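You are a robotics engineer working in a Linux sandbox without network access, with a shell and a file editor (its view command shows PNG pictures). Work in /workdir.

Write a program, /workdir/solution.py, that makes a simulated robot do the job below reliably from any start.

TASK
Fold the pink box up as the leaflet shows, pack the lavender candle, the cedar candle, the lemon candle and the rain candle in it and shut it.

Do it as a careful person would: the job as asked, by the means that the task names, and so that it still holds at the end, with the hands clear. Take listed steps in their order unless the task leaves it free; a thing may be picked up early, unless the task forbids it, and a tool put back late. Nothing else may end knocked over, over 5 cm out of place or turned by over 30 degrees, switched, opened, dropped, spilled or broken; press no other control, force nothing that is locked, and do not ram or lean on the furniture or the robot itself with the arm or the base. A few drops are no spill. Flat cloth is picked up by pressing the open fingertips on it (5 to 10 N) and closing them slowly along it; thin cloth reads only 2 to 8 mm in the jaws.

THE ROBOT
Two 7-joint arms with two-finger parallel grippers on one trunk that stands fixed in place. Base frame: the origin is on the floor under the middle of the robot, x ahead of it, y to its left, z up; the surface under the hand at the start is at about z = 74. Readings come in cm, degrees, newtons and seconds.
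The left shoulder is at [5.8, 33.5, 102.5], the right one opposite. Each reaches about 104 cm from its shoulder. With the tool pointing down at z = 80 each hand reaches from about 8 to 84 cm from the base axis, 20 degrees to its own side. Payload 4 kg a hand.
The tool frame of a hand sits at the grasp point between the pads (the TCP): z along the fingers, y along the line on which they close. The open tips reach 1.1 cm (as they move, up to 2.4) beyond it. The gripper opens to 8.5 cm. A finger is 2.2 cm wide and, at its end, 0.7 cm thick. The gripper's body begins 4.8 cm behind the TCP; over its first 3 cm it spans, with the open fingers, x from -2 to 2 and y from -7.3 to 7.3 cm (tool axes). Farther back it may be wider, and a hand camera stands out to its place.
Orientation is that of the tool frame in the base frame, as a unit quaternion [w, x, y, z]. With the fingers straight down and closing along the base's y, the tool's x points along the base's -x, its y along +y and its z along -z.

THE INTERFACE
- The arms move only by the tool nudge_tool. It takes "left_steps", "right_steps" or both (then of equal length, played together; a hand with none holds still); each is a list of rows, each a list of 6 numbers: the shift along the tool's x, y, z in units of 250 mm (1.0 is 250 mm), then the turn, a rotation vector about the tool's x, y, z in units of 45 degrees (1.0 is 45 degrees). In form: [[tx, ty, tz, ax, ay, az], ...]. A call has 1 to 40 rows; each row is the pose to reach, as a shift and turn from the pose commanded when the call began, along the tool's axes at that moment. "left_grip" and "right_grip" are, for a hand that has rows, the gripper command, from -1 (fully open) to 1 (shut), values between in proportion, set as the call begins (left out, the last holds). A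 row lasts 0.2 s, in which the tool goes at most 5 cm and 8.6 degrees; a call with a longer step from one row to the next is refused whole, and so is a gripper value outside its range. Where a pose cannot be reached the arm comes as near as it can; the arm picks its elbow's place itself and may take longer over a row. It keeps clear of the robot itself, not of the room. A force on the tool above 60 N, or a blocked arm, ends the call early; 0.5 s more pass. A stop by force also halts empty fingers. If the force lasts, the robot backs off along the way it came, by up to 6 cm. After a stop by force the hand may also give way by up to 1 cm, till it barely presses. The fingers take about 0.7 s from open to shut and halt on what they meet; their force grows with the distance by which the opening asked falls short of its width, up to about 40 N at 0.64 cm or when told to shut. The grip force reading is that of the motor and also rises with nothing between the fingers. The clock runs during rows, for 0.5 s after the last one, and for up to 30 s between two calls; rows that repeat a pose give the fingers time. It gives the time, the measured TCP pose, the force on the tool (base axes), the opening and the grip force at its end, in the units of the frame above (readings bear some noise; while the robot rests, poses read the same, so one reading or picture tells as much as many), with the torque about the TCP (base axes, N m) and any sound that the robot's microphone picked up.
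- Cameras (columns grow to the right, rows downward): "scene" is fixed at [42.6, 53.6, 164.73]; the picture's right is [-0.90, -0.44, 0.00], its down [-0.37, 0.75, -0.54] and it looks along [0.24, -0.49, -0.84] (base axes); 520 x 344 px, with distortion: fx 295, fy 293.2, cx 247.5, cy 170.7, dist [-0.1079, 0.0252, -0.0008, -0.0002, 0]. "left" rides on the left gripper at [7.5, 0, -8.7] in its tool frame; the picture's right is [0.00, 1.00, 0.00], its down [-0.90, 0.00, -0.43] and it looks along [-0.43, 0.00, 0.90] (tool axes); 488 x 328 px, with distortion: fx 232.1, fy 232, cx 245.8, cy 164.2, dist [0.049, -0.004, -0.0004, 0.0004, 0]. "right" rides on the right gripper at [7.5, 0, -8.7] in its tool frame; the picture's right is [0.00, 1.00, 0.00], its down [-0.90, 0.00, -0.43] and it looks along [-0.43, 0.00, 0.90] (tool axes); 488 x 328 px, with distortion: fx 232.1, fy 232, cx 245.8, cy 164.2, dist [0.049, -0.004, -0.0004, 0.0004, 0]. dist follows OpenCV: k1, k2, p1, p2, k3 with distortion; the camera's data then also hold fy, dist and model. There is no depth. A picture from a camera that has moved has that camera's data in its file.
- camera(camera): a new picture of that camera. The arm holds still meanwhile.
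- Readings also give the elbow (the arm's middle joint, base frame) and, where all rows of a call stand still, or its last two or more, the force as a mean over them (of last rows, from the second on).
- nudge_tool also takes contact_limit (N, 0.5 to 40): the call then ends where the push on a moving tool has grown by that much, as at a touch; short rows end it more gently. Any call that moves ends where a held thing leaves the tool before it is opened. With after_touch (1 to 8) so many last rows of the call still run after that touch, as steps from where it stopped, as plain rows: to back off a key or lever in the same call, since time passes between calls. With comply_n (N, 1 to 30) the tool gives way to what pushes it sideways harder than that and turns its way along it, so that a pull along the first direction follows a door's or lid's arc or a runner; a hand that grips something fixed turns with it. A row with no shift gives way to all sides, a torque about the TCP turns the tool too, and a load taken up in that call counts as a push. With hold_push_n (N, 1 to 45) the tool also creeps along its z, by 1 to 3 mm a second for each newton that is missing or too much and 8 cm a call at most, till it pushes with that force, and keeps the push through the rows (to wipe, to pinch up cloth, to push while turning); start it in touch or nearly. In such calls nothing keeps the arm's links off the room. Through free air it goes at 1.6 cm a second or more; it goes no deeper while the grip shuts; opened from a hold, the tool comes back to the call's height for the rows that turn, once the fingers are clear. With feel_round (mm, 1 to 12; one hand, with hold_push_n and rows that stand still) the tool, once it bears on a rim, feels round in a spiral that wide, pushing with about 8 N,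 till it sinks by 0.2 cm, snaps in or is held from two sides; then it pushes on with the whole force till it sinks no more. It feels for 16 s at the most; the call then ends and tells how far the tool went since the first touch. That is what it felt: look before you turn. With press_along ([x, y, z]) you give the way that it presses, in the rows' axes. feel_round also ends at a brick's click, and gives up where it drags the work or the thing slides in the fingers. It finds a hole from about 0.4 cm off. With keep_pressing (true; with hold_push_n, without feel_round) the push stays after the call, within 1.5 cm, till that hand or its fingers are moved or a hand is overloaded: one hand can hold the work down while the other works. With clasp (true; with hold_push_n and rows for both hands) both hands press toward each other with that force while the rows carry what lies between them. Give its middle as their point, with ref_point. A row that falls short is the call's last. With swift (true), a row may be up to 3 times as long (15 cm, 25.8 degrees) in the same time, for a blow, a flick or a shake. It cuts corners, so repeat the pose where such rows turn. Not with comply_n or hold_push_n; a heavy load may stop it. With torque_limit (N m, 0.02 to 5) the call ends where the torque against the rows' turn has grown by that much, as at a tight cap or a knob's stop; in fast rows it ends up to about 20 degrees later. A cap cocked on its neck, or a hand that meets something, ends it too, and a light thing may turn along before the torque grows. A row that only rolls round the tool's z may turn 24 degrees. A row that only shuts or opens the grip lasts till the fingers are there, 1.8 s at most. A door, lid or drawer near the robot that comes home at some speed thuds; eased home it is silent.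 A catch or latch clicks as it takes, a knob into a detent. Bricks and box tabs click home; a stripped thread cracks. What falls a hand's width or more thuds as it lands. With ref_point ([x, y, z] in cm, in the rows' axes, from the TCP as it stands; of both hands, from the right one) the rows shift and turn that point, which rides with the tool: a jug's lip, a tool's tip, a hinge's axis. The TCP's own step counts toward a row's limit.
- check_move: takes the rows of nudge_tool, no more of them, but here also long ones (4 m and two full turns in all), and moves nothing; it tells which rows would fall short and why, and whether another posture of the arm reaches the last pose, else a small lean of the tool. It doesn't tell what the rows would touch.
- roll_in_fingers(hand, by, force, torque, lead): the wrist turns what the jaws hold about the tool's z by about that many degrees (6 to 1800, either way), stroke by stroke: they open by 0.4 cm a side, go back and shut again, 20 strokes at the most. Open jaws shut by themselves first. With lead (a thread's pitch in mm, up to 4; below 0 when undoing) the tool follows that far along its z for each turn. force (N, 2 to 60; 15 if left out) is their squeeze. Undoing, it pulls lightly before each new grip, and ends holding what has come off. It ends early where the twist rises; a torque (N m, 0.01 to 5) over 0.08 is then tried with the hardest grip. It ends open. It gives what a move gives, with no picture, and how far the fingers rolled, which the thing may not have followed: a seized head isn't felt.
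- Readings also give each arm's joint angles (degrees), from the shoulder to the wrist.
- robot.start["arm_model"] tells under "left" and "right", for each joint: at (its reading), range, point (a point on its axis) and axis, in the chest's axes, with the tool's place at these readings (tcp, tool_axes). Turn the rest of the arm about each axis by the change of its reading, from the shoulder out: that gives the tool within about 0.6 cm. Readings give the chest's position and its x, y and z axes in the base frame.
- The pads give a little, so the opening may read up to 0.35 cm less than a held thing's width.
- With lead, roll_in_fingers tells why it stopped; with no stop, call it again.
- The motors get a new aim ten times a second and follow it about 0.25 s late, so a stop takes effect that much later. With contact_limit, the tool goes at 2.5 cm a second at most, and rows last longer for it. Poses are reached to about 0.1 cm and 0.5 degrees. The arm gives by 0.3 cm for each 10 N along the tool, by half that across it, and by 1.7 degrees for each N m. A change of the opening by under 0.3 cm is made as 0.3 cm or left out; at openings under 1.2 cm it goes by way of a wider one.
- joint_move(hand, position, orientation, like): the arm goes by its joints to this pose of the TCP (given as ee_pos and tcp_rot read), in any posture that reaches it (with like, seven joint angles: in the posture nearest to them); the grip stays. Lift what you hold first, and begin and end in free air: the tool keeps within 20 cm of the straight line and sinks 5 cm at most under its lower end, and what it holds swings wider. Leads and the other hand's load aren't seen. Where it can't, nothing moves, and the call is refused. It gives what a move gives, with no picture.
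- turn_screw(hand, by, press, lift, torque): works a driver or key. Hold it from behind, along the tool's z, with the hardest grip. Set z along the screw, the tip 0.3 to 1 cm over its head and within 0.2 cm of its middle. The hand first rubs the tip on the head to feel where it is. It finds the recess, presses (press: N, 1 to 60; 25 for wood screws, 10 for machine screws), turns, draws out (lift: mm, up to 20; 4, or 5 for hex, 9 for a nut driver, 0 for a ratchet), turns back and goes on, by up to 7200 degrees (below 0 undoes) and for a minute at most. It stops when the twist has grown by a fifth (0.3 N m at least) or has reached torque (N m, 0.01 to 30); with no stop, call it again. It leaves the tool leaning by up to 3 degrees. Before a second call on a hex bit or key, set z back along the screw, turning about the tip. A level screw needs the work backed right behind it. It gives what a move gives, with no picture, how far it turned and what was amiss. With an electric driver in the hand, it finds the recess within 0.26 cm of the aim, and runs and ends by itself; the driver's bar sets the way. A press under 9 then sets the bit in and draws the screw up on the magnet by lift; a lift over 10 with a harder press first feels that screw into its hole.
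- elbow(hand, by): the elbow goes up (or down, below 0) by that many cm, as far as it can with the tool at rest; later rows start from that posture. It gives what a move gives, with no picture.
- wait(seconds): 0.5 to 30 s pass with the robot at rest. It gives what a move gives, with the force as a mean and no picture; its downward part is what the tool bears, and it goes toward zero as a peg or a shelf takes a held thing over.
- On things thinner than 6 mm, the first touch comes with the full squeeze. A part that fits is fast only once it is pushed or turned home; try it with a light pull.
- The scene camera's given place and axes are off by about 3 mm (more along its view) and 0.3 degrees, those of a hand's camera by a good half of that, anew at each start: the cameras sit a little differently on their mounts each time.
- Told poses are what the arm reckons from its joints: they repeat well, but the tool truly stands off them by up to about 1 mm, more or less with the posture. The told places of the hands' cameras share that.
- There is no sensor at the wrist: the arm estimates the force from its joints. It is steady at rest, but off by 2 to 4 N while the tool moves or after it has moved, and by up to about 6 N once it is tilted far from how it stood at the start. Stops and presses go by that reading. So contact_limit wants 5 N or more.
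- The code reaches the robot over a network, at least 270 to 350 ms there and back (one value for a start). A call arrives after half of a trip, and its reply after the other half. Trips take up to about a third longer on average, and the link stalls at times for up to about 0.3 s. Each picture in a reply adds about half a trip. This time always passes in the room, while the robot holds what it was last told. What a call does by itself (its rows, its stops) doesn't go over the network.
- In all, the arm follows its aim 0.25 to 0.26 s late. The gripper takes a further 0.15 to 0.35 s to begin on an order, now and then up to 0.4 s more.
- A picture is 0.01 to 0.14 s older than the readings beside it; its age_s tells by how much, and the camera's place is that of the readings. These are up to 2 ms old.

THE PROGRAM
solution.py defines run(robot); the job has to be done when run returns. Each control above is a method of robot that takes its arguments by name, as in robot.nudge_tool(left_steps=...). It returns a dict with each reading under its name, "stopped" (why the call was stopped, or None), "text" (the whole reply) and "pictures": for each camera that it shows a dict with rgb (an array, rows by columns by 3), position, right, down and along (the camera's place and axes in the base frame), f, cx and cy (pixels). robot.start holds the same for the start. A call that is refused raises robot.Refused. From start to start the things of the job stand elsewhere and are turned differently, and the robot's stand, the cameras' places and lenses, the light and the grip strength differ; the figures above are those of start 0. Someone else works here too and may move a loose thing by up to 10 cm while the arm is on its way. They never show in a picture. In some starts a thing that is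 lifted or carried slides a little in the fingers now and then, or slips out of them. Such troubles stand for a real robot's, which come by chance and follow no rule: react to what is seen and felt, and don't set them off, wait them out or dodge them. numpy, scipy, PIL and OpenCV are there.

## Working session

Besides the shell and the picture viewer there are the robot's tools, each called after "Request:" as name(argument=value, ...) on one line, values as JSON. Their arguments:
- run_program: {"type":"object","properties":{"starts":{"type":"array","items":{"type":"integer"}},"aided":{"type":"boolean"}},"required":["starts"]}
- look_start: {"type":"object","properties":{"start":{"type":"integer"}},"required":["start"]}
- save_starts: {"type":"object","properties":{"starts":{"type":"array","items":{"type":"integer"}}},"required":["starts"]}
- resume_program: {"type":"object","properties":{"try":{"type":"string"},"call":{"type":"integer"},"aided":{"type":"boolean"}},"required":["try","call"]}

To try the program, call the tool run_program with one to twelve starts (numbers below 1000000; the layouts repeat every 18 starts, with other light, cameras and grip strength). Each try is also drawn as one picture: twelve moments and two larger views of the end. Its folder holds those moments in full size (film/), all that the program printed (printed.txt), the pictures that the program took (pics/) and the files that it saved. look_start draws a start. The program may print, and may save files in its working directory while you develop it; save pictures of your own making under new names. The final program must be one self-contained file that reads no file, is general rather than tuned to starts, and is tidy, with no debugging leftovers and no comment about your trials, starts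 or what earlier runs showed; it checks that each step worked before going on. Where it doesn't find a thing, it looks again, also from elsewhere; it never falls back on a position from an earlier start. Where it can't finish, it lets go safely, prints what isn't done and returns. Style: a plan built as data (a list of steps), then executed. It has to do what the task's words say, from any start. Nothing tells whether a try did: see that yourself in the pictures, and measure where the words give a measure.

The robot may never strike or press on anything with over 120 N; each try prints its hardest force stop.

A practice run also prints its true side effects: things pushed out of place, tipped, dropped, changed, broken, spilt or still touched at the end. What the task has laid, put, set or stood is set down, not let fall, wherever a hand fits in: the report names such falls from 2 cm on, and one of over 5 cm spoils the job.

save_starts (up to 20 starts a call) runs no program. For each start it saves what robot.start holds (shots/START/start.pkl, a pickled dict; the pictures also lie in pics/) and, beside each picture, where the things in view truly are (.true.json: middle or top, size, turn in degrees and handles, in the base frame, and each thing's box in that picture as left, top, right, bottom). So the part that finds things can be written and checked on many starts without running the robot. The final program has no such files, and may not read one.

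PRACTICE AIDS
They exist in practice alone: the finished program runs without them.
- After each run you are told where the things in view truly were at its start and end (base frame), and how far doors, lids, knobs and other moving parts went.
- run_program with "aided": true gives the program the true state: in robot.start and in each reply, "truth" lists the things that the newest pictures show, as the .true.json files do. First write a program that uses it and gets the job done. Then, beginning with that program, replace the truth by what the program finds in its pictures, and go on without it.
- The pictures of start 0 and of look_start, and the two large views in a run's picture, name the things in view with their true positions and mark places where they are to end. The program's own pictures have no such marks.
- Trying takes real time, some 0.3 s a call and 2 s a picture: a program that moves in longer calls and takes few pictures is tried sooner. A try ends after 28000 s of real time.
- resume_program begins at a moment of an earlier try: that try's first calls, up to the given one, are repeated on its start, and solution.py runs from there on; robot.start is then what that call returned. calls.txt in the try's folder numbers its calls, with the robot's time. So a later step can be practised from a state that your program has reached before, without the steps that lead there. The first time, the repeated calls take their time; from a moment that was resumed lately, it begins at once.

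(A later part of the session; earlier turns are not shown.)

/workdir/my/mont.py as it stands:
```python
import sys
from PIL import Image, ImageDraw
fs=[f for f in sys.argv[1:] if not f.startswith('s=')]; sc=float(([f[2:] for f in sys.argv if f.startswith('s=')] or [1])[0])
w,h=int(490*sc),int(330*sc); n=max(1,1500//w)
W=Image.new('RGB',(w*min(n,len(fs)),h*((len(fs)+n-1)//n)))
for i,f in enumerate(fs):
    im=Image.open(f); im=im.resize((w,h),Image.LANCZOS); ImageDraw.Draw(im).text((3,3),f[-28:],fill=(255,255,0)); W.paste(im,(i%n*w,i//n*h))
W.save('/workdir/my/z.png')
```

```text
truly, at the start (base frame, cm): pink box middle [67.7, 6.4, 74.1], turned 170.0 degrees; lavender candle middle [59.4, 33.2, 75.7], turned -179.0 degrees; pink box inside top [67.7, 6.2, 74.3], turned 170.0 degrees; cedar candle middle [72.8, 36.8, 75.7], turned 10.0 degrees; lemon candle middle [60.3, -31.0, 75.7], turned 118.0 degrees; rain candle middle [66.3, -42.3, 75.7], turned 75.0 degrees; pink box right front ear middle [59.2, 19.4, 74.1], turned to -0.0 degrees (shut 90.0, open 0.0); pink box right side middle [57.2, 8.3, 74.1], turned to -0.0 degrees (shut 90.0, open 0.0); pink box right lid wing middle [54.2, -13.8, 74.1], turned to 0.0 degrees (shut 90.0, open 0.0); pink box lid flap middle [62.0, -25.2, 74.1], turned to 0.0 degrees (shut 90.0, open 0.0); pink box front wall middle [69.7, 17.5, 74.1], turned to -0.0 degrees (shut 90.0, open 0.0); pink box wall top middle [70.3, 20.3, 74.1], turned to -0.0 degrees (shut 90.0, open 0.0); pink box inner wall middle [70.8, 23.1, 74.1], turned to -0.0 degrees (shut 90.0, open 0.0); pink box lid middle [63.8, -15.2, 74.1], turned to 0.0 degrees (shut 90.0, open 0.0); pink box right back ear middle [55.2, -2.7, 74.1], turned to 0.0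 degrees (shut 90.0, open 0.0); pink box left lid wing middle [73.3, -17.2, 74.1], turned to 0.0 degrees (shut 90.0, open 0.0)
truly, at the end (base frame, cm): pink box middle [63.9, 0.9, 74.1], turned -179.0 degrees; pink box wall top middle [63.8, 9.3, 79.3], turned to 85.0 degrees (shut 90.0, open 0.0); pink box lid middle [63.9, 0.2, 79.3], turned to 92.3 degrees (shut 90.0, open 0.0); pink box lid flap middle [63.8, 8.5, 77.2], turned to 87.4 degrees (shut 90.0, open 0.0); pink box inner wall middle [63.8, 8.9, 76.8], turned to 94.2 degrees (shut 90.0, open 0.0); pink box front wall middle [63.8, 9.6, 76.7], turned to 89.5 degrees (shut 90.0, open 0.0); pink box left lid wing middle [71.6, 0.7, 77.3], turned to 89.3 degrees (shut 90.0, open 0.0); pink box right lid wing middle [56.2, 0.4, 77.3], turned to 89.3 degrees (shut 90.0, open 0.0); pink box left side middle [72.1, 1.1, 76.7], turned to 89.5 degrees (shut 90.0, open 0.0); pink box right side middle [55.7, 0.8, 76.7], turned to 89.2 degrees (shut 90.0, open 0.0); pink box back wall middle [64.1, -7.8, 76.7], turned to 87.5 degrees (shut 90.0, open 0.0); pink box left back ear middle [69.4, -7.3, 76.7], turned to 89.4 degrees (shut 90.0, open 0.0); leaflet middle [102.6, 7.6, 87.3], turned -88.0 degrees
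truly, parts that move: pink box right front ear turns from 90 (shut) to 0 (open) degrees: -0 at the start, -66.4 to 168.6 on the way, 89.6 at the end; pink box right side turns from 90 (shut) to 0 (open) degrees: -0 at the start, -0 to 158 on the way, 89.2 at the end; pink box right lid wing turns from 90 (shut) to 0 (open) degrees: 0 at the start, 0 to 170.4 on the way, 89.3 at the end; pink box lid flap turns from 90 (shut) to 0 (open) degrees: 0 at the start, 0 to 110.5 on the way, 87.4 at the end; pink box front wall turns from 90 (shut) to 0 (open) degrees: -0 at the start, -0.1 to 90.5 on the way, 89.5 at the end; pink box wall top turns from 90 (shut) to 0 (open) degrees: -0 at the start, -0 to 103.1 on the way, 85 at the end; pink box inner wall turns from 90 (shut) to 0 (open) degrees: -0 at the start, -0 to 108.1 on the way, 94.2 at the end; pink box lid turns from 90 (shut) to 0 (open) degrees: 0 at the start, -0.1 to 92.3 on the way, 92.3 at the end
The box is folded, packed and shut.

start 222: the program ran to its end; ended at 805 s after 342 calls; force stops 0; side effects: none; picture: runs/061_start222/film.png
truly, at the start (base frame, cm): pink box middle [65.5, 6.7, 74.1], turned -170.0 degrees; lavender candle middle [59.2, 42.9, 75.7], turned 121.0 degrees; pink box inside top [65.5, 6.5, 74.3], turned -170.0 degrees; cedar candle middle [74.4, 38.9, 75.7], turned 118.0 degrees; lemon candle middle [61.2, -34.0, 75.7], turned -20.0 degrees; rain candle middle [57.0, -25.1, 75.7], turned -18.0 degrees; pink box right lid wing middle [59.7, -16.9, 74.1], turned to 0.0 degrees (shut 90.0, open 0.0); pink box right back ear middle [56.8, -6.1, 74.1], turned to 0.0 degrees (shut 90.0, open 0.0); pink box lid middle [69.2, -14.9, 74.1], turned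 to 0.0 degrees (shut 90.0, open 0.0); pink box back wall middle [67.4, -4.3, 74.1], turned to -0.0 degrees (shut 90.0, open 0.0); pink box right side middle [54.9, 4.9, 74.1], turned to -0.0 degrees (shut 90.0, open 0.0); pink box lid flap middle [71.0, -25.0, 74.1], turned to 0.0 degrees (shut 90.0, open 0.0); pink box right front ear middle [53.0, 16.0, 74.1], turned to -0.0 degrees (shut 90.0, open 0.0); pink box inner wall middle [62.6, 23.4, 74.1], turned to -0.0 degrees (shut 90.0, open 0.0); pink box wall top middle [63.1, 20.6, 74.1], turned to -0.0 degrees (shut 90.0, open 0.0); pink box left lid wing middle [78.8, -13.6, 74.1], turned to 0.0 degrees (shut 90.0, open 0.0)
truly, at the end (base frame, cm): pink box middle [59.1, 1.0, 74.1], turned 180.0 degrees; pink box wall top middle [59.1, 9.4, 79.3], turned to 87.5 degrees (shut 90.0, open 0.0); pink box lid flap middle [59.1, 8.5, 77.4], turned to 88.1 degrees (shut 90.0, open 0.0); pink box lid middle [59.1, 0.3, 79.4], turned to 91.5 degrees (shut 90.0, open 0.0); pink box inner wall middle [59.1, 9.0, 76.8], turned to 91.7 degrees (shut 90.0, open 0.0); pink box front wall middle [59.1, 9.7, 76.7], turned to 89.4 degrees (shut 90.0, open 0.0); pink box left lid wing middle [66.8, 0.6, 77.4], turned to 90.6 degrees (shut 90.0, open 0.0); pink box left side middle [67.3, 1.0, 76.7], turned to 89.2 degrees (shut 90.0, open 0.0); pink box back wall middle [59.1, -7.8, 76.7], turned to 87.7 degrees (shut 90.0, open 0.0); pink box right lid wing middle [51.4, 0.7, 77.4], turned to 88.9 degrees (shut 90.0, open 0.0); pink box right side middle [50.9, 1.0, 76.7], turned to 89.4 degrees (shut 90.0, open 0.0); leaflet middle [102.4, 4.2, 87.3], turned -105.0 degrees
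truly, parts that move: pink box right lid wing turns from 90 (shut) to 0 (open) degrees: 0 at the start, 0 to 169.3 on the way, 88.9 at the end; pink box right back ear turns from 90 (shut) to 0 (open) degrees: 0 at the start, -70.6 to 166 on the way, 89.4 at the end; pink box lid turns from 90 (shut) to 0 (open) degrees: 0 at the start, -0.4 to 91.5 on the way, 91.5 at the end; pink box back wall turns from 90 (shut) to 0 (open) degrees: -0 at the start, -0 to 90.5 on the way, 87.7 at the end; pink box right side turns from 90 (shut) to 0 (open) degrees: -0 at the start, -0 to 159 on the way, 89.4 at the end; pink box lid flap turns from 90 (shut) to 0 (open) degrees: 0 at the start, 0 to 107 on the way, 88.1 at the end; pink box right front ear turns from 90 (shut) to 0 (open) degrees: -0 at the start, -70.7 to 168.8 on the way, 89.6 at the end; pink box inner wall turns from 90 (shut) to 0 (open) degrees: -0 at the start, -0 to 108.7 on the way, 91.7 at the end
The box is folded, packed and shut.

start 223: the program ran to its end; ended at 851 s after 363 calls; force stops 0; side effects: none; picture: runs/061_start223/film.png
truly, at the start (base frame, cm): pink box middle [65.5, 11.1, 74.1], turned 177.0 degrees; lavender candle middle [55.8, 34.4, 75.7], turned 112.0 degrees; pink box inside top [65.5, 10.9, 74.3], turned 177.0 degrees; cedar candle middle [61.7, 48.0, 75.7], turned -95.0 degrees; lemon candle middle [77.0, -25.0, 75.7], turned -106.0 degrees; rain candle middle [70.8, -37.6, 75.7], turned 93.0 degrees; pink box right front ear middle [55.4, 22.9, 74.1], turned to -0.0 degrees (shut 90.0, open 0.0); pink box right side middle [54.8, 11.7, 74.1], turned to -0.0 degrees (shut 90.0, open 0.0); pink box wall top middle [66.3, 25.2, 74.1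], turned to -0.0 degrees (shut 90.0, open 0.0); pink box front wall middle [66.1, 22.3, 74.1], turned to -0.0 degrees (shut 90.0, open 0.0); pink box inner wall middle [66.4, 28.0, 74.1], turned to -0.0 degrees (shut 90.0, open 0.0); pink box right lid wing middle [54.6, -10.6, 74.1], turned to 0.0 degrees (shut 90.0, open 0.0); pink box right back ear middle [54.2, 0.5, 74.1], turned to 0.0 degrees (shut 90.0, open 0.0); pink box lid middle [64.3, -10.8, 74.1], turned to 0.0 degrees (shut 90.0, open 0.0); pink box lid flap middle [63.7, -21.0, 74.1], turned to 0.0 degrees (shut 90.0, open 0.0); pink box left front ear middle [76.8, 21.7, 74.1], turned to -0.0 degrees (shut 90.0, open 0.0)
truly, at the end (base frame, cm): pink box middle [58.9, 0.6, 74.1], turned 179.0 degrees; pink box wall top middle [59.0, 8.9, 79.3], turned to 87.9 degrees (shut 90.0, open 0.0); pink box lid middle [58.9, 0.0, 79.3], turned to 90.7 degrees (shut 90.0, open 0.0); pink box lid flap middle [58.9, 8.2, 77.3], turned to 89.2 degrees (shut 90.0, open 0.0); pink box inner wall middle [58.9, 8.6, 76.8], turned to 91.3 degrees (shut 90.0, open 0.0); pink box front wall middle [59.0, 9.3, 76.7], turned to 89.4 degrees (shut 90.0, open 0.0); pink box left lid wing middle [66.6, 0.3, 77.3], turned to 89.4 degrees (shut 90.0, open 0.0); pink box left side middle [67.1, 0.5, 76.7], turned to 89.2 degrees (shut 90.0, open 0.0); pink box back wall middle [58.8, -8.1, 76.7], turned to 88.9 degrees (shut 90.0, open 0.0); pink box right lid wing middle [51.2, 0.4, 77.3], turned to 89.6 degrees (shut 90.0, open 0.0); pink box left back ear middle [64.1, -7.8, 76.7], turned to 89.5 degrees (shut 90.0, open 0.0); pink box right side middle [50.7, 0.7, 76.7], turned to 89.2 degrees (shut 90.0, open 0.0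); leaflet middle [92.3, 4.7, 87.3], turned -89.0 degrees
truly, parts that move: pink box right front ear turns from 90 (shut) to 0 (open) degrees: -0 at the start, -72.2 to 167 on the way, 89.6 at the end; pink box right side turns from 90 (shut) to 0 (open) degrees: -0 at the start, -0 to 159.5 on the way, 89.2 at the end; pink box wall top turns from 90 (shut) to 0 (open) degrees: -0 at the start, -0 to 111.3 on the way, 87.9 at the end; pink box front wall turns from 90 (shut) to 0 (open) degrees: -0 at the start, -0 to 90.5 on the way, 89.4 at the end; pink box inner wall turns from 90 (shut) to 0 (open) degrees: -0 at the start, -0 to 108.4 on the way, 91.3 at the end; pink box right lid wing turns from 90 (shut) to 0 (open) degrees: 0 at the start, 0 to 170.5 on the way, 89.6 at the end; pink box right back ear turns from 90 (shut) to 0 (open) degrees: 0 at the start, -72.2 to 167.9 on the way, 89.6 at the end; pink box lid turns from 90 (shut) to 0 (open) degrees: 0 at the start, -0.2 to 90.7 on the way, 90.7 at the end
The box is folded, packed and shut.

start 224: the program ran to its end; ended at 882 s after 385 calls; force stops 0; side effects: none; picture: runs/061_start224/film.png
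truly, at the start (base frame, cm): pink box middle [65.4, 14.7, 74.1], turned 168.0 degrees; lavender candle middle [70.8, 36.5, 75.7], turned 96.0 degrees; pink box inside top [65.3, 14.5, 74.3], turned 168.0 degrees; cedar candle middle [77.9, 44.9, 75.7], turned -177.0 degrees; lemon candle middle [71.7, -29.3, 75.7], turned -24.0 degrees; rain candle middle [60.4, -41.9, 75.7], turned -88.0 degrees; pink box right front ear middle [57.2, 27.9, 74.1], turned to -0.0 degrees (shut 90.0, open 0.0); pink box wall top middle [68.3, 28.5, 74.1], turned to -0.0 degrees (shut 90.0, open 0.0); pink box right side middle [54.9, 16.9, 74.1], turned to -0.0 degrees (shut 90.0, open 0.0); pink box front wall middle [67.7, 25.7, 74.1], turned to -0.0 degrees (shut 90.0, open 0.0); pink box inner wall middle [68.9, 31.3, 74.1], turned to -0.0 degrees (shut 90.0, open 0.0); pink box right lid wing middle [51.3, -5.1, 74.1], turned to 0.0 degrees (shut 90.0, open 0.0); pink box lid flap middle [58.7, -16.8, 74.1], turned to 0.0 degrees (shut 90.0, open 0.0); pink box lid middle [60.8, -6.8, 74.1], turned to 0.0 degrees (shut 90.0, open 0.0); pink box right back ear middle [52.6, 6.0, 74.1], turned to 0.0 degrees (shut 90.0, open 0.0); pink box left front ear middle [78.2, 23.5, 74.1], turned to -0.0 degrees (shut 90.0, open 0.0)
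truly, at the end (base frame, cm): pink box middle [63.7, 1.1, 74.1], turned -180.0 degrees; pink box wall top middle [63.6, 9.4, 79.3], turned to 84.2 degrees (shut 90.0, open 0.0); pink box lid middle [63.7, 0.5, 79.3], turned to 90.5 degrees (shut 90.0, open 0.0); pink box lid flap middle [63.6, 8.7, 77.3], turned to 89.5 degrees (shut 90.0, open 0.0); pink box inner wall middle [63.6, 9.0, 76.8], turned to 95.0 degrees (shut 90.0, open 0.0); pink box front wall middle [63.6, 9.7, 76.7], turned to 89.5 degrees (shut 90.0, open 0.0); pink box left lid wing middle [71.3, 0.9, 77.3], turned to 91.2 degrees (shut 90.0, open 0.0); pink box right lid wing middle [55.9, 0.8, 77.3], turned to 89.1 degrees (shut 90.0, open 0.0); pink box left side middle [71.8, 1.1, 76.7], turned to 89.2 degrees (shut 90.0, open 0.0); pink box right side middle [55.5, 1.0, 76.7], turned to 89.2 degrees (shut 90.0, open 0.0); pink box back wall middle [63.7, -7.6, 76.7], turned to 89.1 degrees (shut 90.0, open 0.0); pink box left back ear middle [69.0, -7.2, 76.7], turned to 89.5 degrees (shut 90.0, open 0.0); leaflet middle [99.1, 16.0, 87.3], turned -85.0 degrees
truly, parts that move: pink box right front ear turns from 90 (shut) to 0 (open) degrees: -0 at the start, -69.2 to 166.8 on the way, 89.6 at the end; pink box wall top turns from 90 (shut) to 0 (open) degrees: -0 at the start, -0 to 105.4 on the way, 84.2 at the end; pink box right side turns from 90 (shut) to 0 (open) degrees: -0 at the start, -0 to 158.8 on the way, 89.2 at the end; pink box front wall turns from 90 (shut) to 0 (open) degrees: -0 at the start, -0.1 to 90.5 on the way, 89.5 at the end; pink box inner wall turns from 90 (shut) to 0 (open) degrees: -0 at the start, -0 to 109.3 on the way, 95 at the end; pink box right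 lid wing turns from 90 (shut) to 0 (open) degrees: 0 at the start, 0 to 170.1 on the way, 89.1 at the end; pink box lid flap turns from 90 (shut) to 0 (open) degrees: 0 at the start, 0 to 111.9 on the way, 89.5 at the end; pink box lid turns from 90 (shut) to 0 (open) degrees: 0 at the start, -0.5 to 90.5 on the way, 90.5 at the end
The box is folded, packed and shut.

start 225: the program ran to its end; ended at 837 s after 369 calls; force stops 0; side effects: none; picture: runs/061_start225/film.png
truly, at the start (base frame, cm): pink box middle [66.5, 3.1, 74.1], turned 167.0 degrees; lavender candle middle [63.1, 38.7, 75.7], turned -26.0 degrees; pink box inside top [66.4, 3.0, 74.3], turned 167.0 degrees; cedar candle middle [54.5, 32.0, 75.7], turned -58.0 degrees; lemon candle middle [76.5, -25.3, 75.7], turned -97.0 degrees; rain candle middle [65.4, -34.1, 75.7], turned -67.0 degrees; pink box right lid wing middle [52.0, -16.4, 74.1], turned to 0.0 degrees (shut 90.0, open 0.0); pink box lid flap middle [59.2, -28.2, 74.1], turned to -0.0 degrees (shut 90.0, open 0.0); pink box lid middle [61.5, -18.2, 74.1], turned to -0.0 degrees (shut 90.0, open 0.0); pink box right back ear middle [53.5, -5.3, 74.1], turned to 0.0 degrees (shut 90.0, open 0.0); pink box back wall middle [63.9, -7.8, 74.1], turned to 0.0 degrees (shut 90.0, open 0.0); pink box left lid wing middle [70.9, -20.8, 74.1], turned to 0.0 degrees (shut 90.0, open 0.0); pink box right front ear middle [58.6, 16.5, 74.1], turned to 0.0 degrees (shut 90.0, open 0.0); pink box left back ear middle [74.4, -10.2, 74.1], turned to 0.0 degrees (shut 90.0, open 0.0); pink box right side middle [56.0, 5.5, 74.1], turned to 0.0 degrees (shut 90.0, open 0.0); pink box inner wall middle [70.3, 19.6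, 74.1], turned to 0.0 degrees (shut 90.0, open 0.0)
truly, at the end (base frame, cm): pink box middle [59.0, 0.9, 74.1], turned 179.0 degrees; pink box wall top middle [59.1, 9.2, 79.3], turned to 84.7 degrees (shut 90.0, open 0.0); pink box lid middle [59.0, 0.2, 79.3], turned to 91.9 degrees (shut 90.0, open 0.0); pink box lid flap middle [59.1, 8.4, 77.2], turned to 87.8 degrees (shut 90.0, open 0.0); pink box inner wall middle [59.1, 8.8, 76.8], turned to 94.5 degrees (shut 90.0, open 0.0); pink box front wall middle [59.1, 9.5, 76.7], turned to 89.5 degrees (shut 90.0, open 0.0); pink box left lid wing middle [66.7, 0.4, 77.3], turned to 90.4 degrees (shut 90.0, open 0.0); pink box left side middle [67.2, 0.8, 76.7], turned to 89.2 degrees (shut 90.0, open 0.0); pink box back wall middle [59.0, -7.9, 76.7], turned to 87.8 degrees (shut 90.0, open 0.0); pink box right lid wing middle [51.3, 0.6, 77.3], turned to 88.7 degrees (shut 90.0, open 0.0); pink box right side middle [50.9, 0.9, 76.7], turned to 89.2 degrees (shut 90.0, open 0.0); leaflet middle [96.1, -0.7, 87.3], turned -97.0 degrees
truly, parts that move: pink box right lid wing turns from 90 (shut) to 0 (open) degrees: 0 at the start, 0 to 169.6 on the way, 88.7 at the end; pink box lid flap turns from 90 (shut) to 0 (open) degrees: -0 at the start, -0 to 108.3 on the way, 87.8 at the end; pink box lid turns from 90 (shut) to 0 (open) degrees: -0 at the start, -2.3 to 91.9 on the way, 91.9 at the end; pink box right back ear turns from 90 (shut) to 0 (open) degrees: 0 at the start, -71.5 to 168.1 on the way, 89.4 at the end; pink box back wall turns from 90 (shut) to 0 (open) degrees: 0 at the start, -0.1 to 90.5 on the way, 87.8 at the end; pink box left lid wing turns from 90 (shut) to 0 (open) degrees: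 0 at the start, -0.1 to 172 on the way, 90.4 at the end; pink box right front ear turns from 90 (shut) to 0 (open) degrees: 0 at the start, -71.5 to 168.7 on the way, 89.6 at the end; pink box left back ear turns from 90 (shut) to 0 (open) degrees: 0 at the start, -37.8 to 166.2 on the way, 89.4 at the end
The box is folded, packed and shut.

start 226: the program ran to its end; ended at 911 s after 396 calls; force stops 0; side effects: none; picture: runs/061_start226/film.png
truly, at the start (base frame, cm): pink box middle [64.6, -3.1, 74.1], turned -177.0 degrees; lavender candle middle [86.5, 25.5, 75.7], turned 28.0 degrees; pink box inside top [64.6, -3.3, 74.3], turned -177.0 degrees; cedar candle middle [58.1, 25.6, 75.7], turned -113.0 degrees; lemon candle middle [64.0, -40.7, 75.7], turned -112.0 degrees; rain candle middle [82.6, -47.8, 75.7], turned 115.0 degrees; pink box right lid wing middle [56.1, -25.9, 74.1], turned to 0.0 degrees (shut 90.0, open 0.0); pink box right back ear middle [54.5, -14.9, 74.1], turned to 0.0 degrees (shut 90.0, open 0.0); pink box right front ear middle [53.4, 7.5, 74.1], turned to -0.0 degrees (shut 90.0, open 0.0); pink box inner wall middle [63.7, 13.8, 74.1], turned to -0.0 degrees (shut 90.0, open 0.0); pink box lid middle [65.8, -25.0, 74.1], turned to 0.0 degrees (shut 90.0, open 0.0); pink box back wall middle [65.2, -14.3, 74.1], turned to -0.0 degrees (shut 90.0, open 0.0); pink box wall top middle [63.9, 11.0, 74.1], turned to -0.0 degrees (shut 90.0, open 0.0); pink box right side middle [53.9, -3.7, 74.1], turned to -0.0 degrees (shut 90.0, open 0.0); pink box front wall middle [64.0, 8.1, 74.1], turned to -0.0 degrees (shut 90.0, open 0.0); pink box lid flap middle [66.3, -35.3, 74.1], turned to 0.0 degrees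 (shut 90.0, open 0.0)
truly, at the end (base frame, cm): pink box middle [63.9, -0.3, 74.1], turned 180.0 degrees; pink box wall top middle [63.9, 8.1, 79.3], turned to 84.0 degrees (shut 90.0, open 0.0); pink box lid middle [63.9, -1.0, 79.3], turned to 91.8 degrees (shut 90.0, open 0.0); pink box lid flap middle [63.9, 7.2, 77.3], turned to 87.8 degrees (shut 90.0, open 0.0); pink box inner wall middle [63.9, 7.7, 76.8], turned to 95.1 degrees (shut 90.0, open 0.0); pink box front wall middle [63.9, 8.4, 76.7], turned to 89.5 degrees (shut 90.0, open 0.0); pink box left lid wing middle [71.6, -0.7, 77.4], turned to 90.4 degrees (shut 90.0, open 0.0); pink box right lid wing middle [56.3, -0.6, 77.4], turned to 93.5 degrees (shut 90.0, open 0.0); pink box left side middle [72.1, -0.3, 76.7], turned to 89.6 degrees (shut 90.0, open 0.0); pink box back wall middle [63.9, -9.1, 76.7], turned to 87.5 degrees (shut 90.0, open 0.0); pink box right side middle [55.7, -0.3, 76.7], turned to 89.2 degrees (shut 90.0, open 0.0); pink box left back ear middle [69.2, -8.7, 76.7], turned to 89.4 degrees (shut 90.0, open 0.0); leaflet middle [103.5, -9.4, 87.3], turned -107.0 degrees
truly, parts that move: pink box right lid wing turns from 90 (shut) to 0 (open) degrees: 0 at the start, 0 to 170.5 on the way, 93.5 at the end; pink box right back ear turns from 90 (shut) to 0 (open) degrees: 0 at the start, -68.7 to 169.4 on the way, 89.5 at the end; pink box right front ear turns from 90 (shut) to 0 (open) degrees: -0 at the start, -68.7 to 167.1 on the way, 89.6 at the end; pink box inner wall turns from 90 (shut) to 0 (open) degrees: -0 at the start, -0 to 109.1 on the way, 95.1 at the end; pink box lid turns from 90 (shut) to 0 (open) degrees: 0 at the start, -1 to 91.8 on the way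, 91.8 at the end; pink box back wall turns from 90 (shut) to 0 (open) degrees: -0 at the start, -0.1 to 90.5 on the way, 87.5 at the end; pink box wall top turns from 90 (shut) to 0 (open) degrees: -0 at the start, -0 to 103.5 on the way, 84 at the end; pink box right side turns from 90 (shut) to 0 (open) degrees: -0 at the start, -0 to 158.7 on the way, 89.2 at the end
The box is folded, packed and shut.
```

```bash
cd /workdir && cmp solution.py runs/061_start226/solution.py && echo same && cp solution.py my/final_v4.py && cp -r src my/src_v4; cat > my/ends.py <<'E'
import sys,glob,subprocess
run,k=sys.argv[1],int(sys.argv[2]); fs=[]
for d in sorted(glob.glob(f'runs/{run}_start*')):
    fs.append(sorted(glob.glob(d+'/pics/*_left.png'))[k])
subprocess.run(['python3','my/mont.py',*fs,'s=0.75'])
E
python3 my/ends.py 061 -2; cp my/z.png my/z_packed.png; python3 my/ends.py 061 -1; cp my/z.png my/z_shut.png
```

```text
same
```

View /workdir/my/z_packed.png

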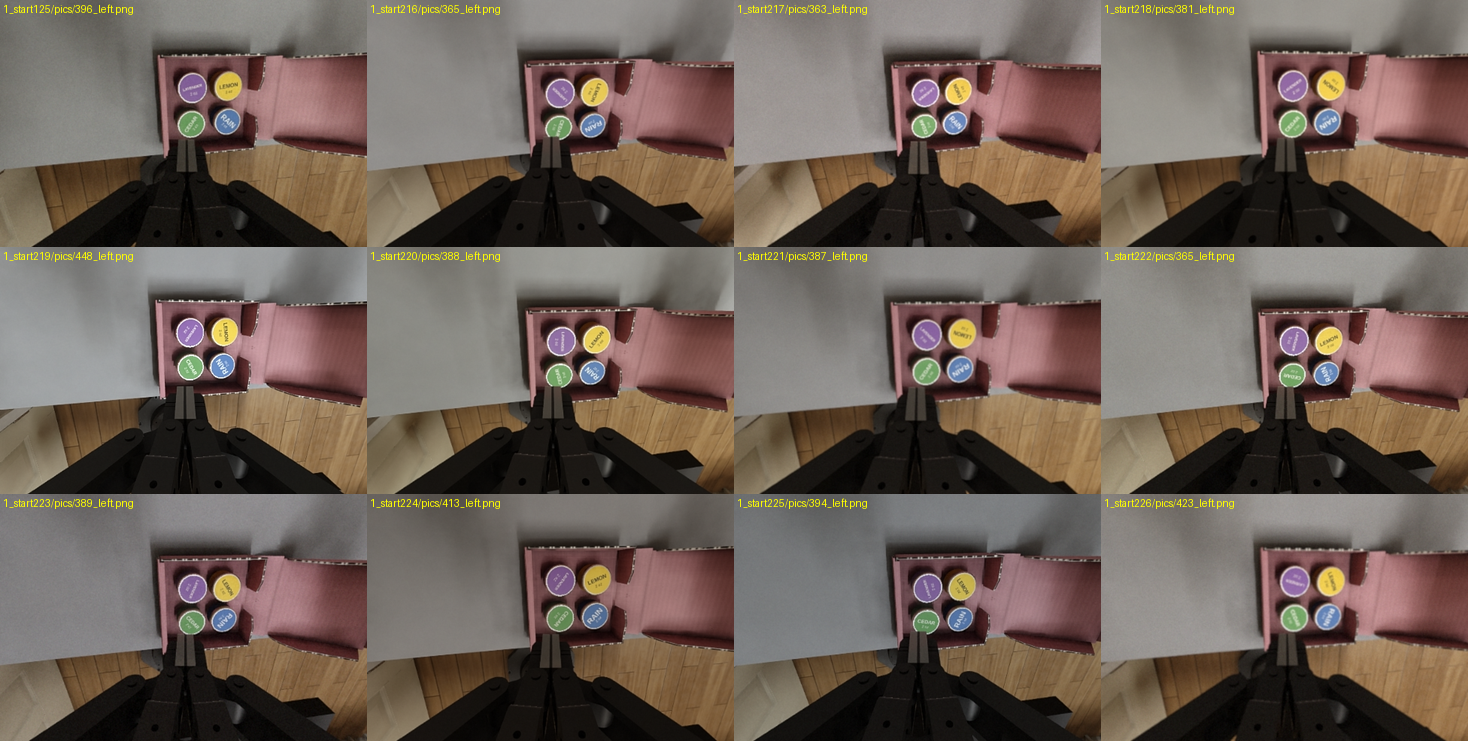

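View /workdir/my/z_shut.png

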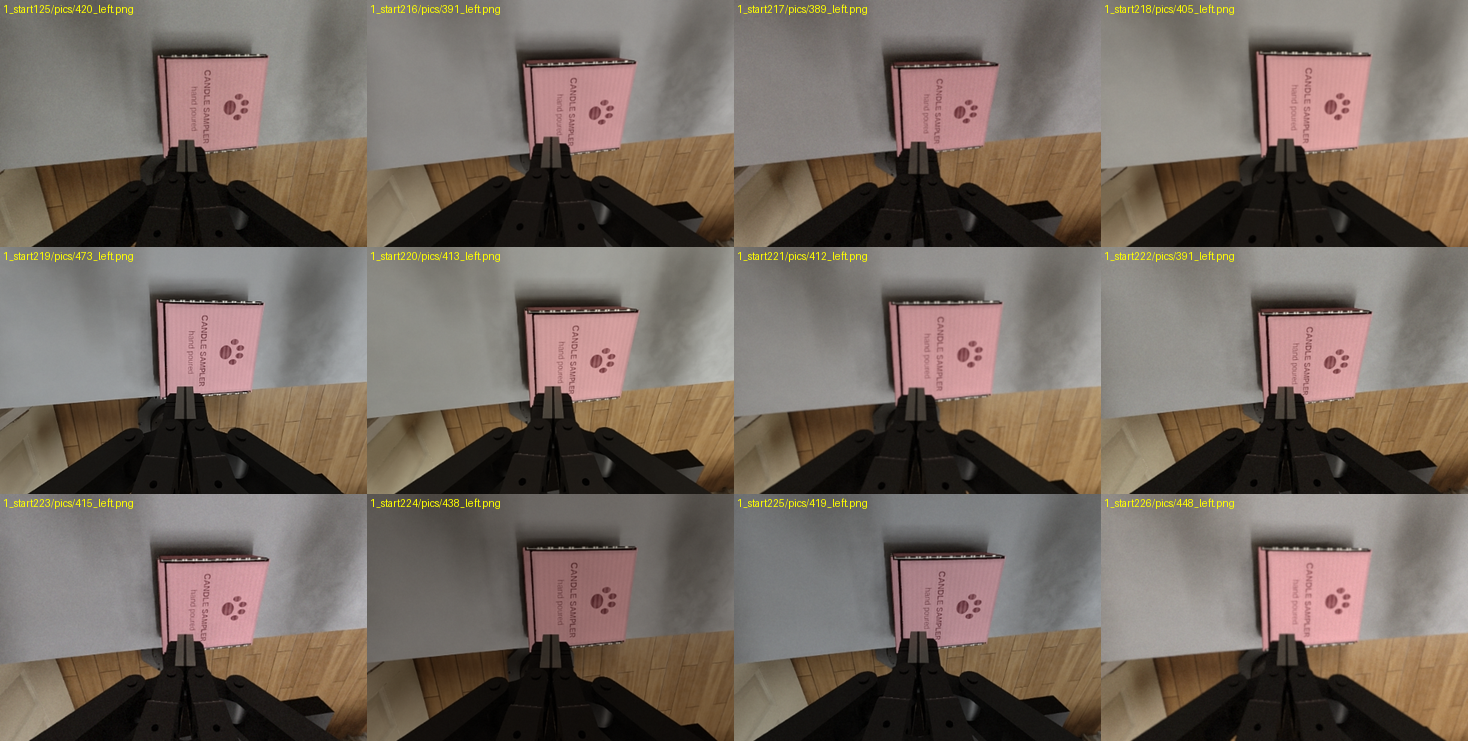

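Request:
run_program(starts=[227,228,229,230,231,232,233,314,430,647,1012,5016])

```text
start 227: the program ran to its end; ended at 875 s after 369 calls; force stops 0; side effects: none; picture: runs/062_start227/film.png
truly, at the start (base frame, cm): pink box middle [65.4, 2.6, 74.1], turned 171.0 degrees; lavender candle middle [66.3, 32.9, 75.7], turned 75.0 degrees; pink box inside top [65.3, 2.4, 74.3], turned 171.0 degrees; cedar candle middle [68.5, 40.9, 75.7], turned 69.0 degrees; lemon candle middle [83.3, -31.4, 75.7], turned -116.0 degrees; rain candle middle [72.1, -34.9, 75.7], turned -48.0 degrees; pink box right lid wing middle [52.3, -17.9, 74.1], turned to 0.0 degrees (shut 90.0, open 0.0); pink box right front ear middle [56.5, 15.3, 74.1], turned to -0.0 degrees (shut 90.0, open 0.0); pink box lid middle [61.9, -19.1, 74.1], turned to 0.0 degrees (shut 90.0, open 0.0); pink box right back ear middle [53.0, -6.8, 74.1], turned to 0.0 degrees (shut 90.0, open 0.0); pink box lid flap middle [60.3, -29.2, 74.1], turned to 0.0 degrees (shut 90.0, open 0.0); pink box right side middle [54.8, 4.2, 74.1], turned to -0.0 degrees (shut 90.0, open 0.0); pink box back wall middle [63.6, -8.5, 74.1], turned to -0.0 degrees (shut 90.0, open 0.0); pink box wall top middle [67.6, 16.5, 74.1], turned to -0.0 degrees (shut 90.0, open 0.0); pink box front wall middle [67.1, 13.7, 74.1], turned to -0.0 degrees (shut 90.0, open 0.0); pink box inner wall middle [68.0, 19.3, 74.1], turned to -0.0 degrees (shut 90.0, open 0.0)
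truly, at the end (base frame, cm): pink box middle [63.8, 0.6, 74.1], turned -180.0 degrees; pink box wall top middle [63.8, 8.9, 79.3], turned to 83.9 degrees (shut 90.0, open 0.0); pink box lid middle [63.8, -0.1, 79.4], turned to 90.9 degrees (shut 90.0, open 0.0); pink box lid flap middle [63.8, 8.1, 77.4], turned to 88.9 degrees (shut 90.0, open 0.0); pink box inner wall middle [63.8, 8.5, 76.8], turned to 95.3 degrees (shut 90.0, open 0.0); pink box front wall middle [63.8, 9.2, 76.7], turned to 89.5 degrees (shut 90.0, open 0.0); pink box left lid wing middle [71.5, 0.3, 77.4], turned to 90.0 degrees (shut 90.0, open 0.0); pink box right lid wing middle [56.2, 0.2, 77.4], turned to 93.3 degrees (shut 90.0, open 0.0); pink box left side middle [72.0, 0.6, 76.7], turned to 89.1 degrees (shut 90.0, open 0.0); pink box right side middle [55.6, 0.5, 76.7], turned to 89.1 degrees (shut 90.0, open 0.0); pink box back wall middle [63.9, -8.2, 76.7], turned to 88.4 degrees (shut 90.0, open 0.0); pink box left back ear middle [69.2, -7.7, 76.7], turned to 89.5 degrees (shut 90.0, open 0.0)
truly, parts that move: pink box right lid wing turns from 90 (shut) to 0 (open) degrees: 0 at the start, 0 to 169.4 on the way, 93.3 at the end; pink box right front ear turns from 90 (shut) to 0 (open) degrees: -0 at the start, -58.4 to 167.3 on the way, 89.6 at the end; pink box lid turns from 90 (shut) to 0 (open) degrees: 0 at the start, -0.5 to 90.9 on the way, 90.9 at the end; pink box right back ear turns from 90 (shut) to 0 (open) degrees: 0 at the start, -58.3 to 167.3 on the way, 89.5 at the end; pink box lid flap turns from 90 (shut) to 0 (open) degrees: 0 at the start, 0 to 109.1 on the way, 88.9 at the end; pink box right side turns from 90 (shut) to 0 (open) degrees: -0 at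 the start, -0 to 155.6 on the way, 89.1 at the end; pink box back wall turns from 90 (shut) to 0 (open) degrees: -0 at the start, -0 to 90.5 on the way, 88.4 at the end; pink box wall top turns from 90 (shut) to 0 (open) degrees: -0 at the start, -0 to 103.2 on the way, 83.9 at the end
move the candles out of the way: stopped in row 5 (left hand): the held thing left the tool; the commanded pose is now the measured one
move the candles out of the way: the rain candle is not in the jaws
The box is folded, packed and shut.

start 228: the program ran to its end; ended at 785 s after 341 calls; force stops 0; side effects: none; picture: runs/062_start228/film.png
truly, at the start (base frame, cm): pink box middle [62.1, 6.8, 74.1], turned -174.0 degrees; lavender candle middle [56.4, 50.4, 75.7], turned 175.0 degrees; pink box inside top [62.1, 6.6, 74.3], turned -174.0 degrees; cedar candle middle [50.9, 40.4, 75.7], turned -89.0 degrees; lemon candle middle [53.9, -26.7, 75.7], turned 18.0 degrees; rain candle middle [87.0, -22.9, 75.7], turned 93.0 degrees; pink box right lid wing middle [54.9, -16.4, 74.1], turned to 0.0 degrees (shut 90.0, open 0.0); pink box right back ear middle [52.7, -5.5, 74.1], turned to 0.0 degrees (shut 90.0, open 0.0); pink box lid middle [64.5, -15.0, 74.1], turned to 0.0 degrees (shut 90.0, open 0.0); pink box lid flap middle [65.6, -25.2, 74.1], turned to 0.0 degrees (shut 90.0, open 0.0); pink box back wall middle [63.3, -4.4, 74.1], turned to -0.0 degrees (shut 90.0, open 0.0); pink box right front ear middle [50.2, 16.8, 74.1], turned to -0.0 degrees (shut 90.0, open 0.0); pink box inner wall middle [60.2, 23.7, 74.1], turned to -0.0 degrees (shut 90.0, open 0.0); pink box left lid wing middle [74.2, -14.3, 74.1], turned to 0.0 degrees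 (shut 90.0, open 0.0); pink box wall top middle [60.6, 20.8, 74.1], turned to -0.0 degrees (shut 90.0, open 0.0); pink box right side middle [51.4, 5.6, 74.1], turned to 0.0 degrees (shut 90.0, open 0.0)
truly, at the end (base frame, cm): pink box middle [58.9, 0.9, 74.1], turned 180.0 degrees; pink box wall top middle [58.9, 9.3, 79.3], turned to 85.5 degrees (shut 90.0, open 0.0); pink box lid middle [58.9, 0.3, 79.3], turned to 90.3 degrees (shut 90.0, open 0.0); pink box lid flap middle [58.9, 8.5, 77.3], turned to 89.7 degrees (shut 90.0, open 0.0); pink box inner wall middle [58.9, 8.9, 76.8], turned to 93.6 degrees (shut 90.0, open 0.0); pink box front wall middle [58.9, 9.6, 76.7], turned to 89.4 degrees (shut 90.0, open 0.0); pink box left lid wing middle [66.6, 0.6, 77.3], turned to 90.1 degrees (shut 90.0, open 0.0); pink box left side middle [67.1, 0.9, 76.7], turned to 89.2 degrees (shut 90.0, open 0.0); pink box back wall middle [58.8, -7.8, 76.7], turned to 89.3 degrees (shut 90.0, open 0.0); pink box right lid wing middle [51.1, 0.7, 77.3], turned to 88.1 degrees (shut 90.0, open 0.0); pink box left back ear middle [64.1, -7.5, 76.7], turned to 89.6 degrees (shut 90.0, open 0.0); pink box right side middle [50.7, 1.0, 76.7], turned to 89.2 degrees (shut 90.0, open 0.0); leaflet middle [93.0, 12.1, 87.3], turned -104.0 degrees
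truly, parts that move: pink box right lid wing turns from 90 (shut) to 0 (open) degrees: 0 at the start, 0 to 168 on the way, 88.1 at the end; pink box right back ear turns from 90 (shut) to 0 (open) degrees: 0 at the start, -68.9 to 166.6 on the way, 89.5 at the end; pink box lid turns from 90 (shut) to 0 (open) degrees: 0 at the start, -2.2 to 90.3 on the way, 90.3 at the end; pink box lid flap turns from 90 (shut) to 0 (open) degrees: 0 at the start, 0 to 109.7 on the way, 89.7 at the end; pink box back wall turns from 90 (shut) to 0 (open) degrees: -0 at the start, -0.1 to 90.5 on the way, 89.3 at the end; pink box right front ear turns from 90 (shut) to 0 (open) degrees: -0 at the start, -68.9 to 167 on the way, 89.6 at the end; pink box inner wall turns from 90 (shut) to 0 (open) degrees: -0 at the start, -0 to 109.2 on the way, 93.6 at the end; pink box left lid wing turns from 90 (shut) to 0 (open) degrees: 0 at the start, -0.1 to 171.6 on the way, 90.1 at the end
The box is folded, packed and shut.

start 229: the program ran to its end; ended at 844 s after 363 calls; force stops 0; side effects: none; picture: runs/062_start229/film.png
truly, at the start (base frame, cm): pink box middle [63.2, 4.5, 74.1], turned 173.0 degrees; lavender candle middle [83.9, 32.1, 75.7], turned 116.0 degrees; pink box inside top [63.2, 4.3, 74.3], turned 173.0 degrees; cedar candle middle [62.7, 41.1, 75.7], turned 111.0 degrees; lemon candle middle [57.7, -33.3, 75.7], turned 39.0 degrees; rain candle middle [80.8, -47.8, 75.7], turned -64.0 degrees; pink box right front ear middle [54.0, 17.0, 74.1], turned to -0.0 degrees (shut 90.0, open 0.0); pink box right side middle [52.6, 5.8, 74.1], turned to -0.0 degrees (shut 90.0, open 0.0); pink box front wall middle [64.6, 15.6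, 74.1], turned to -0.0 degrees (shut 90.0, open 0.0); pink box wall top middle [65.0, 18.5, 74.1], turned to -0.0 degrees (shut 90.0, open 0.0); pink box inner wall middle [65.3, 21.3, 74.1], turned to -0.0 degrees (shut 90.0, open 0.0); pink box right lid wing middle [50.8, -16.4, 74.1], turned to 0.0 degrees (shut 90.0, open 0.0); pink box lid flap middle [59.2, -27.4, 74.1], turned to 0.0 degrees (shut 90.0, open 0.0); pink box lid middle [60.4, -17.3, 74.1], turned to 0.0 degrees (shut 90.0, open 0.0); pink box right back ear middle [51.2, -5.3, 74.1], turned to 0.0 degrees (shut 90.0, open 0.0); pink box left front ear middle [75.2, 14.3, 74.1], turned to -0.0 degrees (shut 90.0, open 0.0)
truly, at the end (base frame, cm): pink box middle [58.9, 0.7, 74.1], turned 180.0 degrees; pink box wall top middle [59.0, 9.1, 79.3], turned to 85.7 degrees (shut 90.0, open 0.0); pink box lid middle [58.9, 0.2, 79.3], turned to 90.0 degrees (shut 90.0, open 0.0); pink box lid flap middle [59.0, 8.3, 77.2], turned to 90.0 degrees (shut 90.0, open 0.0); pink box inner wall middle [59.0, 8.7, 76.8], turned to 93.5 degrees (shut 90.0, open 0.0); pink box front wall middle [59.0, 9.4, 76.7], turned to 89.4 degrees (shut 90.0, open 0.0); pink box left lid wing middle [66.6, 0.5, 77.3], turned to 90.9 degrees (shut 90.0, open 0.0); pink box left side middle [67.1, 0.6, 76.7], turned to 89.2 degrees (shut 90.0, open 0.0); pink box back wall middle [58.8, -8.0, 76.7], turned to 89.6 degrees (shut 90.0, open 0.0); pink box right lid wing middle [51.1, 0.6, 77.3], turned to 88.7 degrees (shut 90.0, open 0.0); pink box left back ear middle [64.2, -7.7, 76.7], turned to 89.6 degrees (shut 90.0, open 0.0); pink box right side middle [50.7, 0.8, 76.7], turned to 89.2 degrees (shut 90.0, open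 0.0); leaflet middle [93.6, -0.3, 87.3], turned -87.0 degrees
truly, parts that move: pink box right front ear turns from 90 (shut) to 0 (open) degrees: -0 at the start, -70.3 to 167.3 on the way, 89.6 at the end; pink box right side turns from 90 (shut) to 0 (open) degrees: -0 at the start, -0 to 158.8 on the way, 89.2 at the end; pink box front wall turns from 90 (shut) to 0 (open) degrees: -0 at the start, -0.1 to 90.5 on the way, 89.4 at the end; pink box wall top turns from 90 (shut) to 0 (open) degrees: -0 at the start, -0 to 105.7 on the way, 85.7 at the end; pink box inner wall turns from 90 (shut) to 0 (open) degrees: -0 at the start, -0 to 109.3 on the way, 93.5 at the end; pink box right lid wing turns from 90 (shut) to 0 (open) degrees: 0 at the start, 0 to 169.3 on the way, 88.7 at the end; pink box lid flap turns from 90 (shut) to 0 (open) degrees: 0 at the start, 0 to 107.7 on the way, 90 at the end; pink box lid turns from 90 (shut) to 0 (open) degrees: 0 at the start, -0.1 to 90 on the way, 90 at the end
The box is folded, packed and shut.

start 230: the program ran to its end; ended at 837 s after 353 calls; force stops 0; side effects: none; picture: runs/062_start230/film.png
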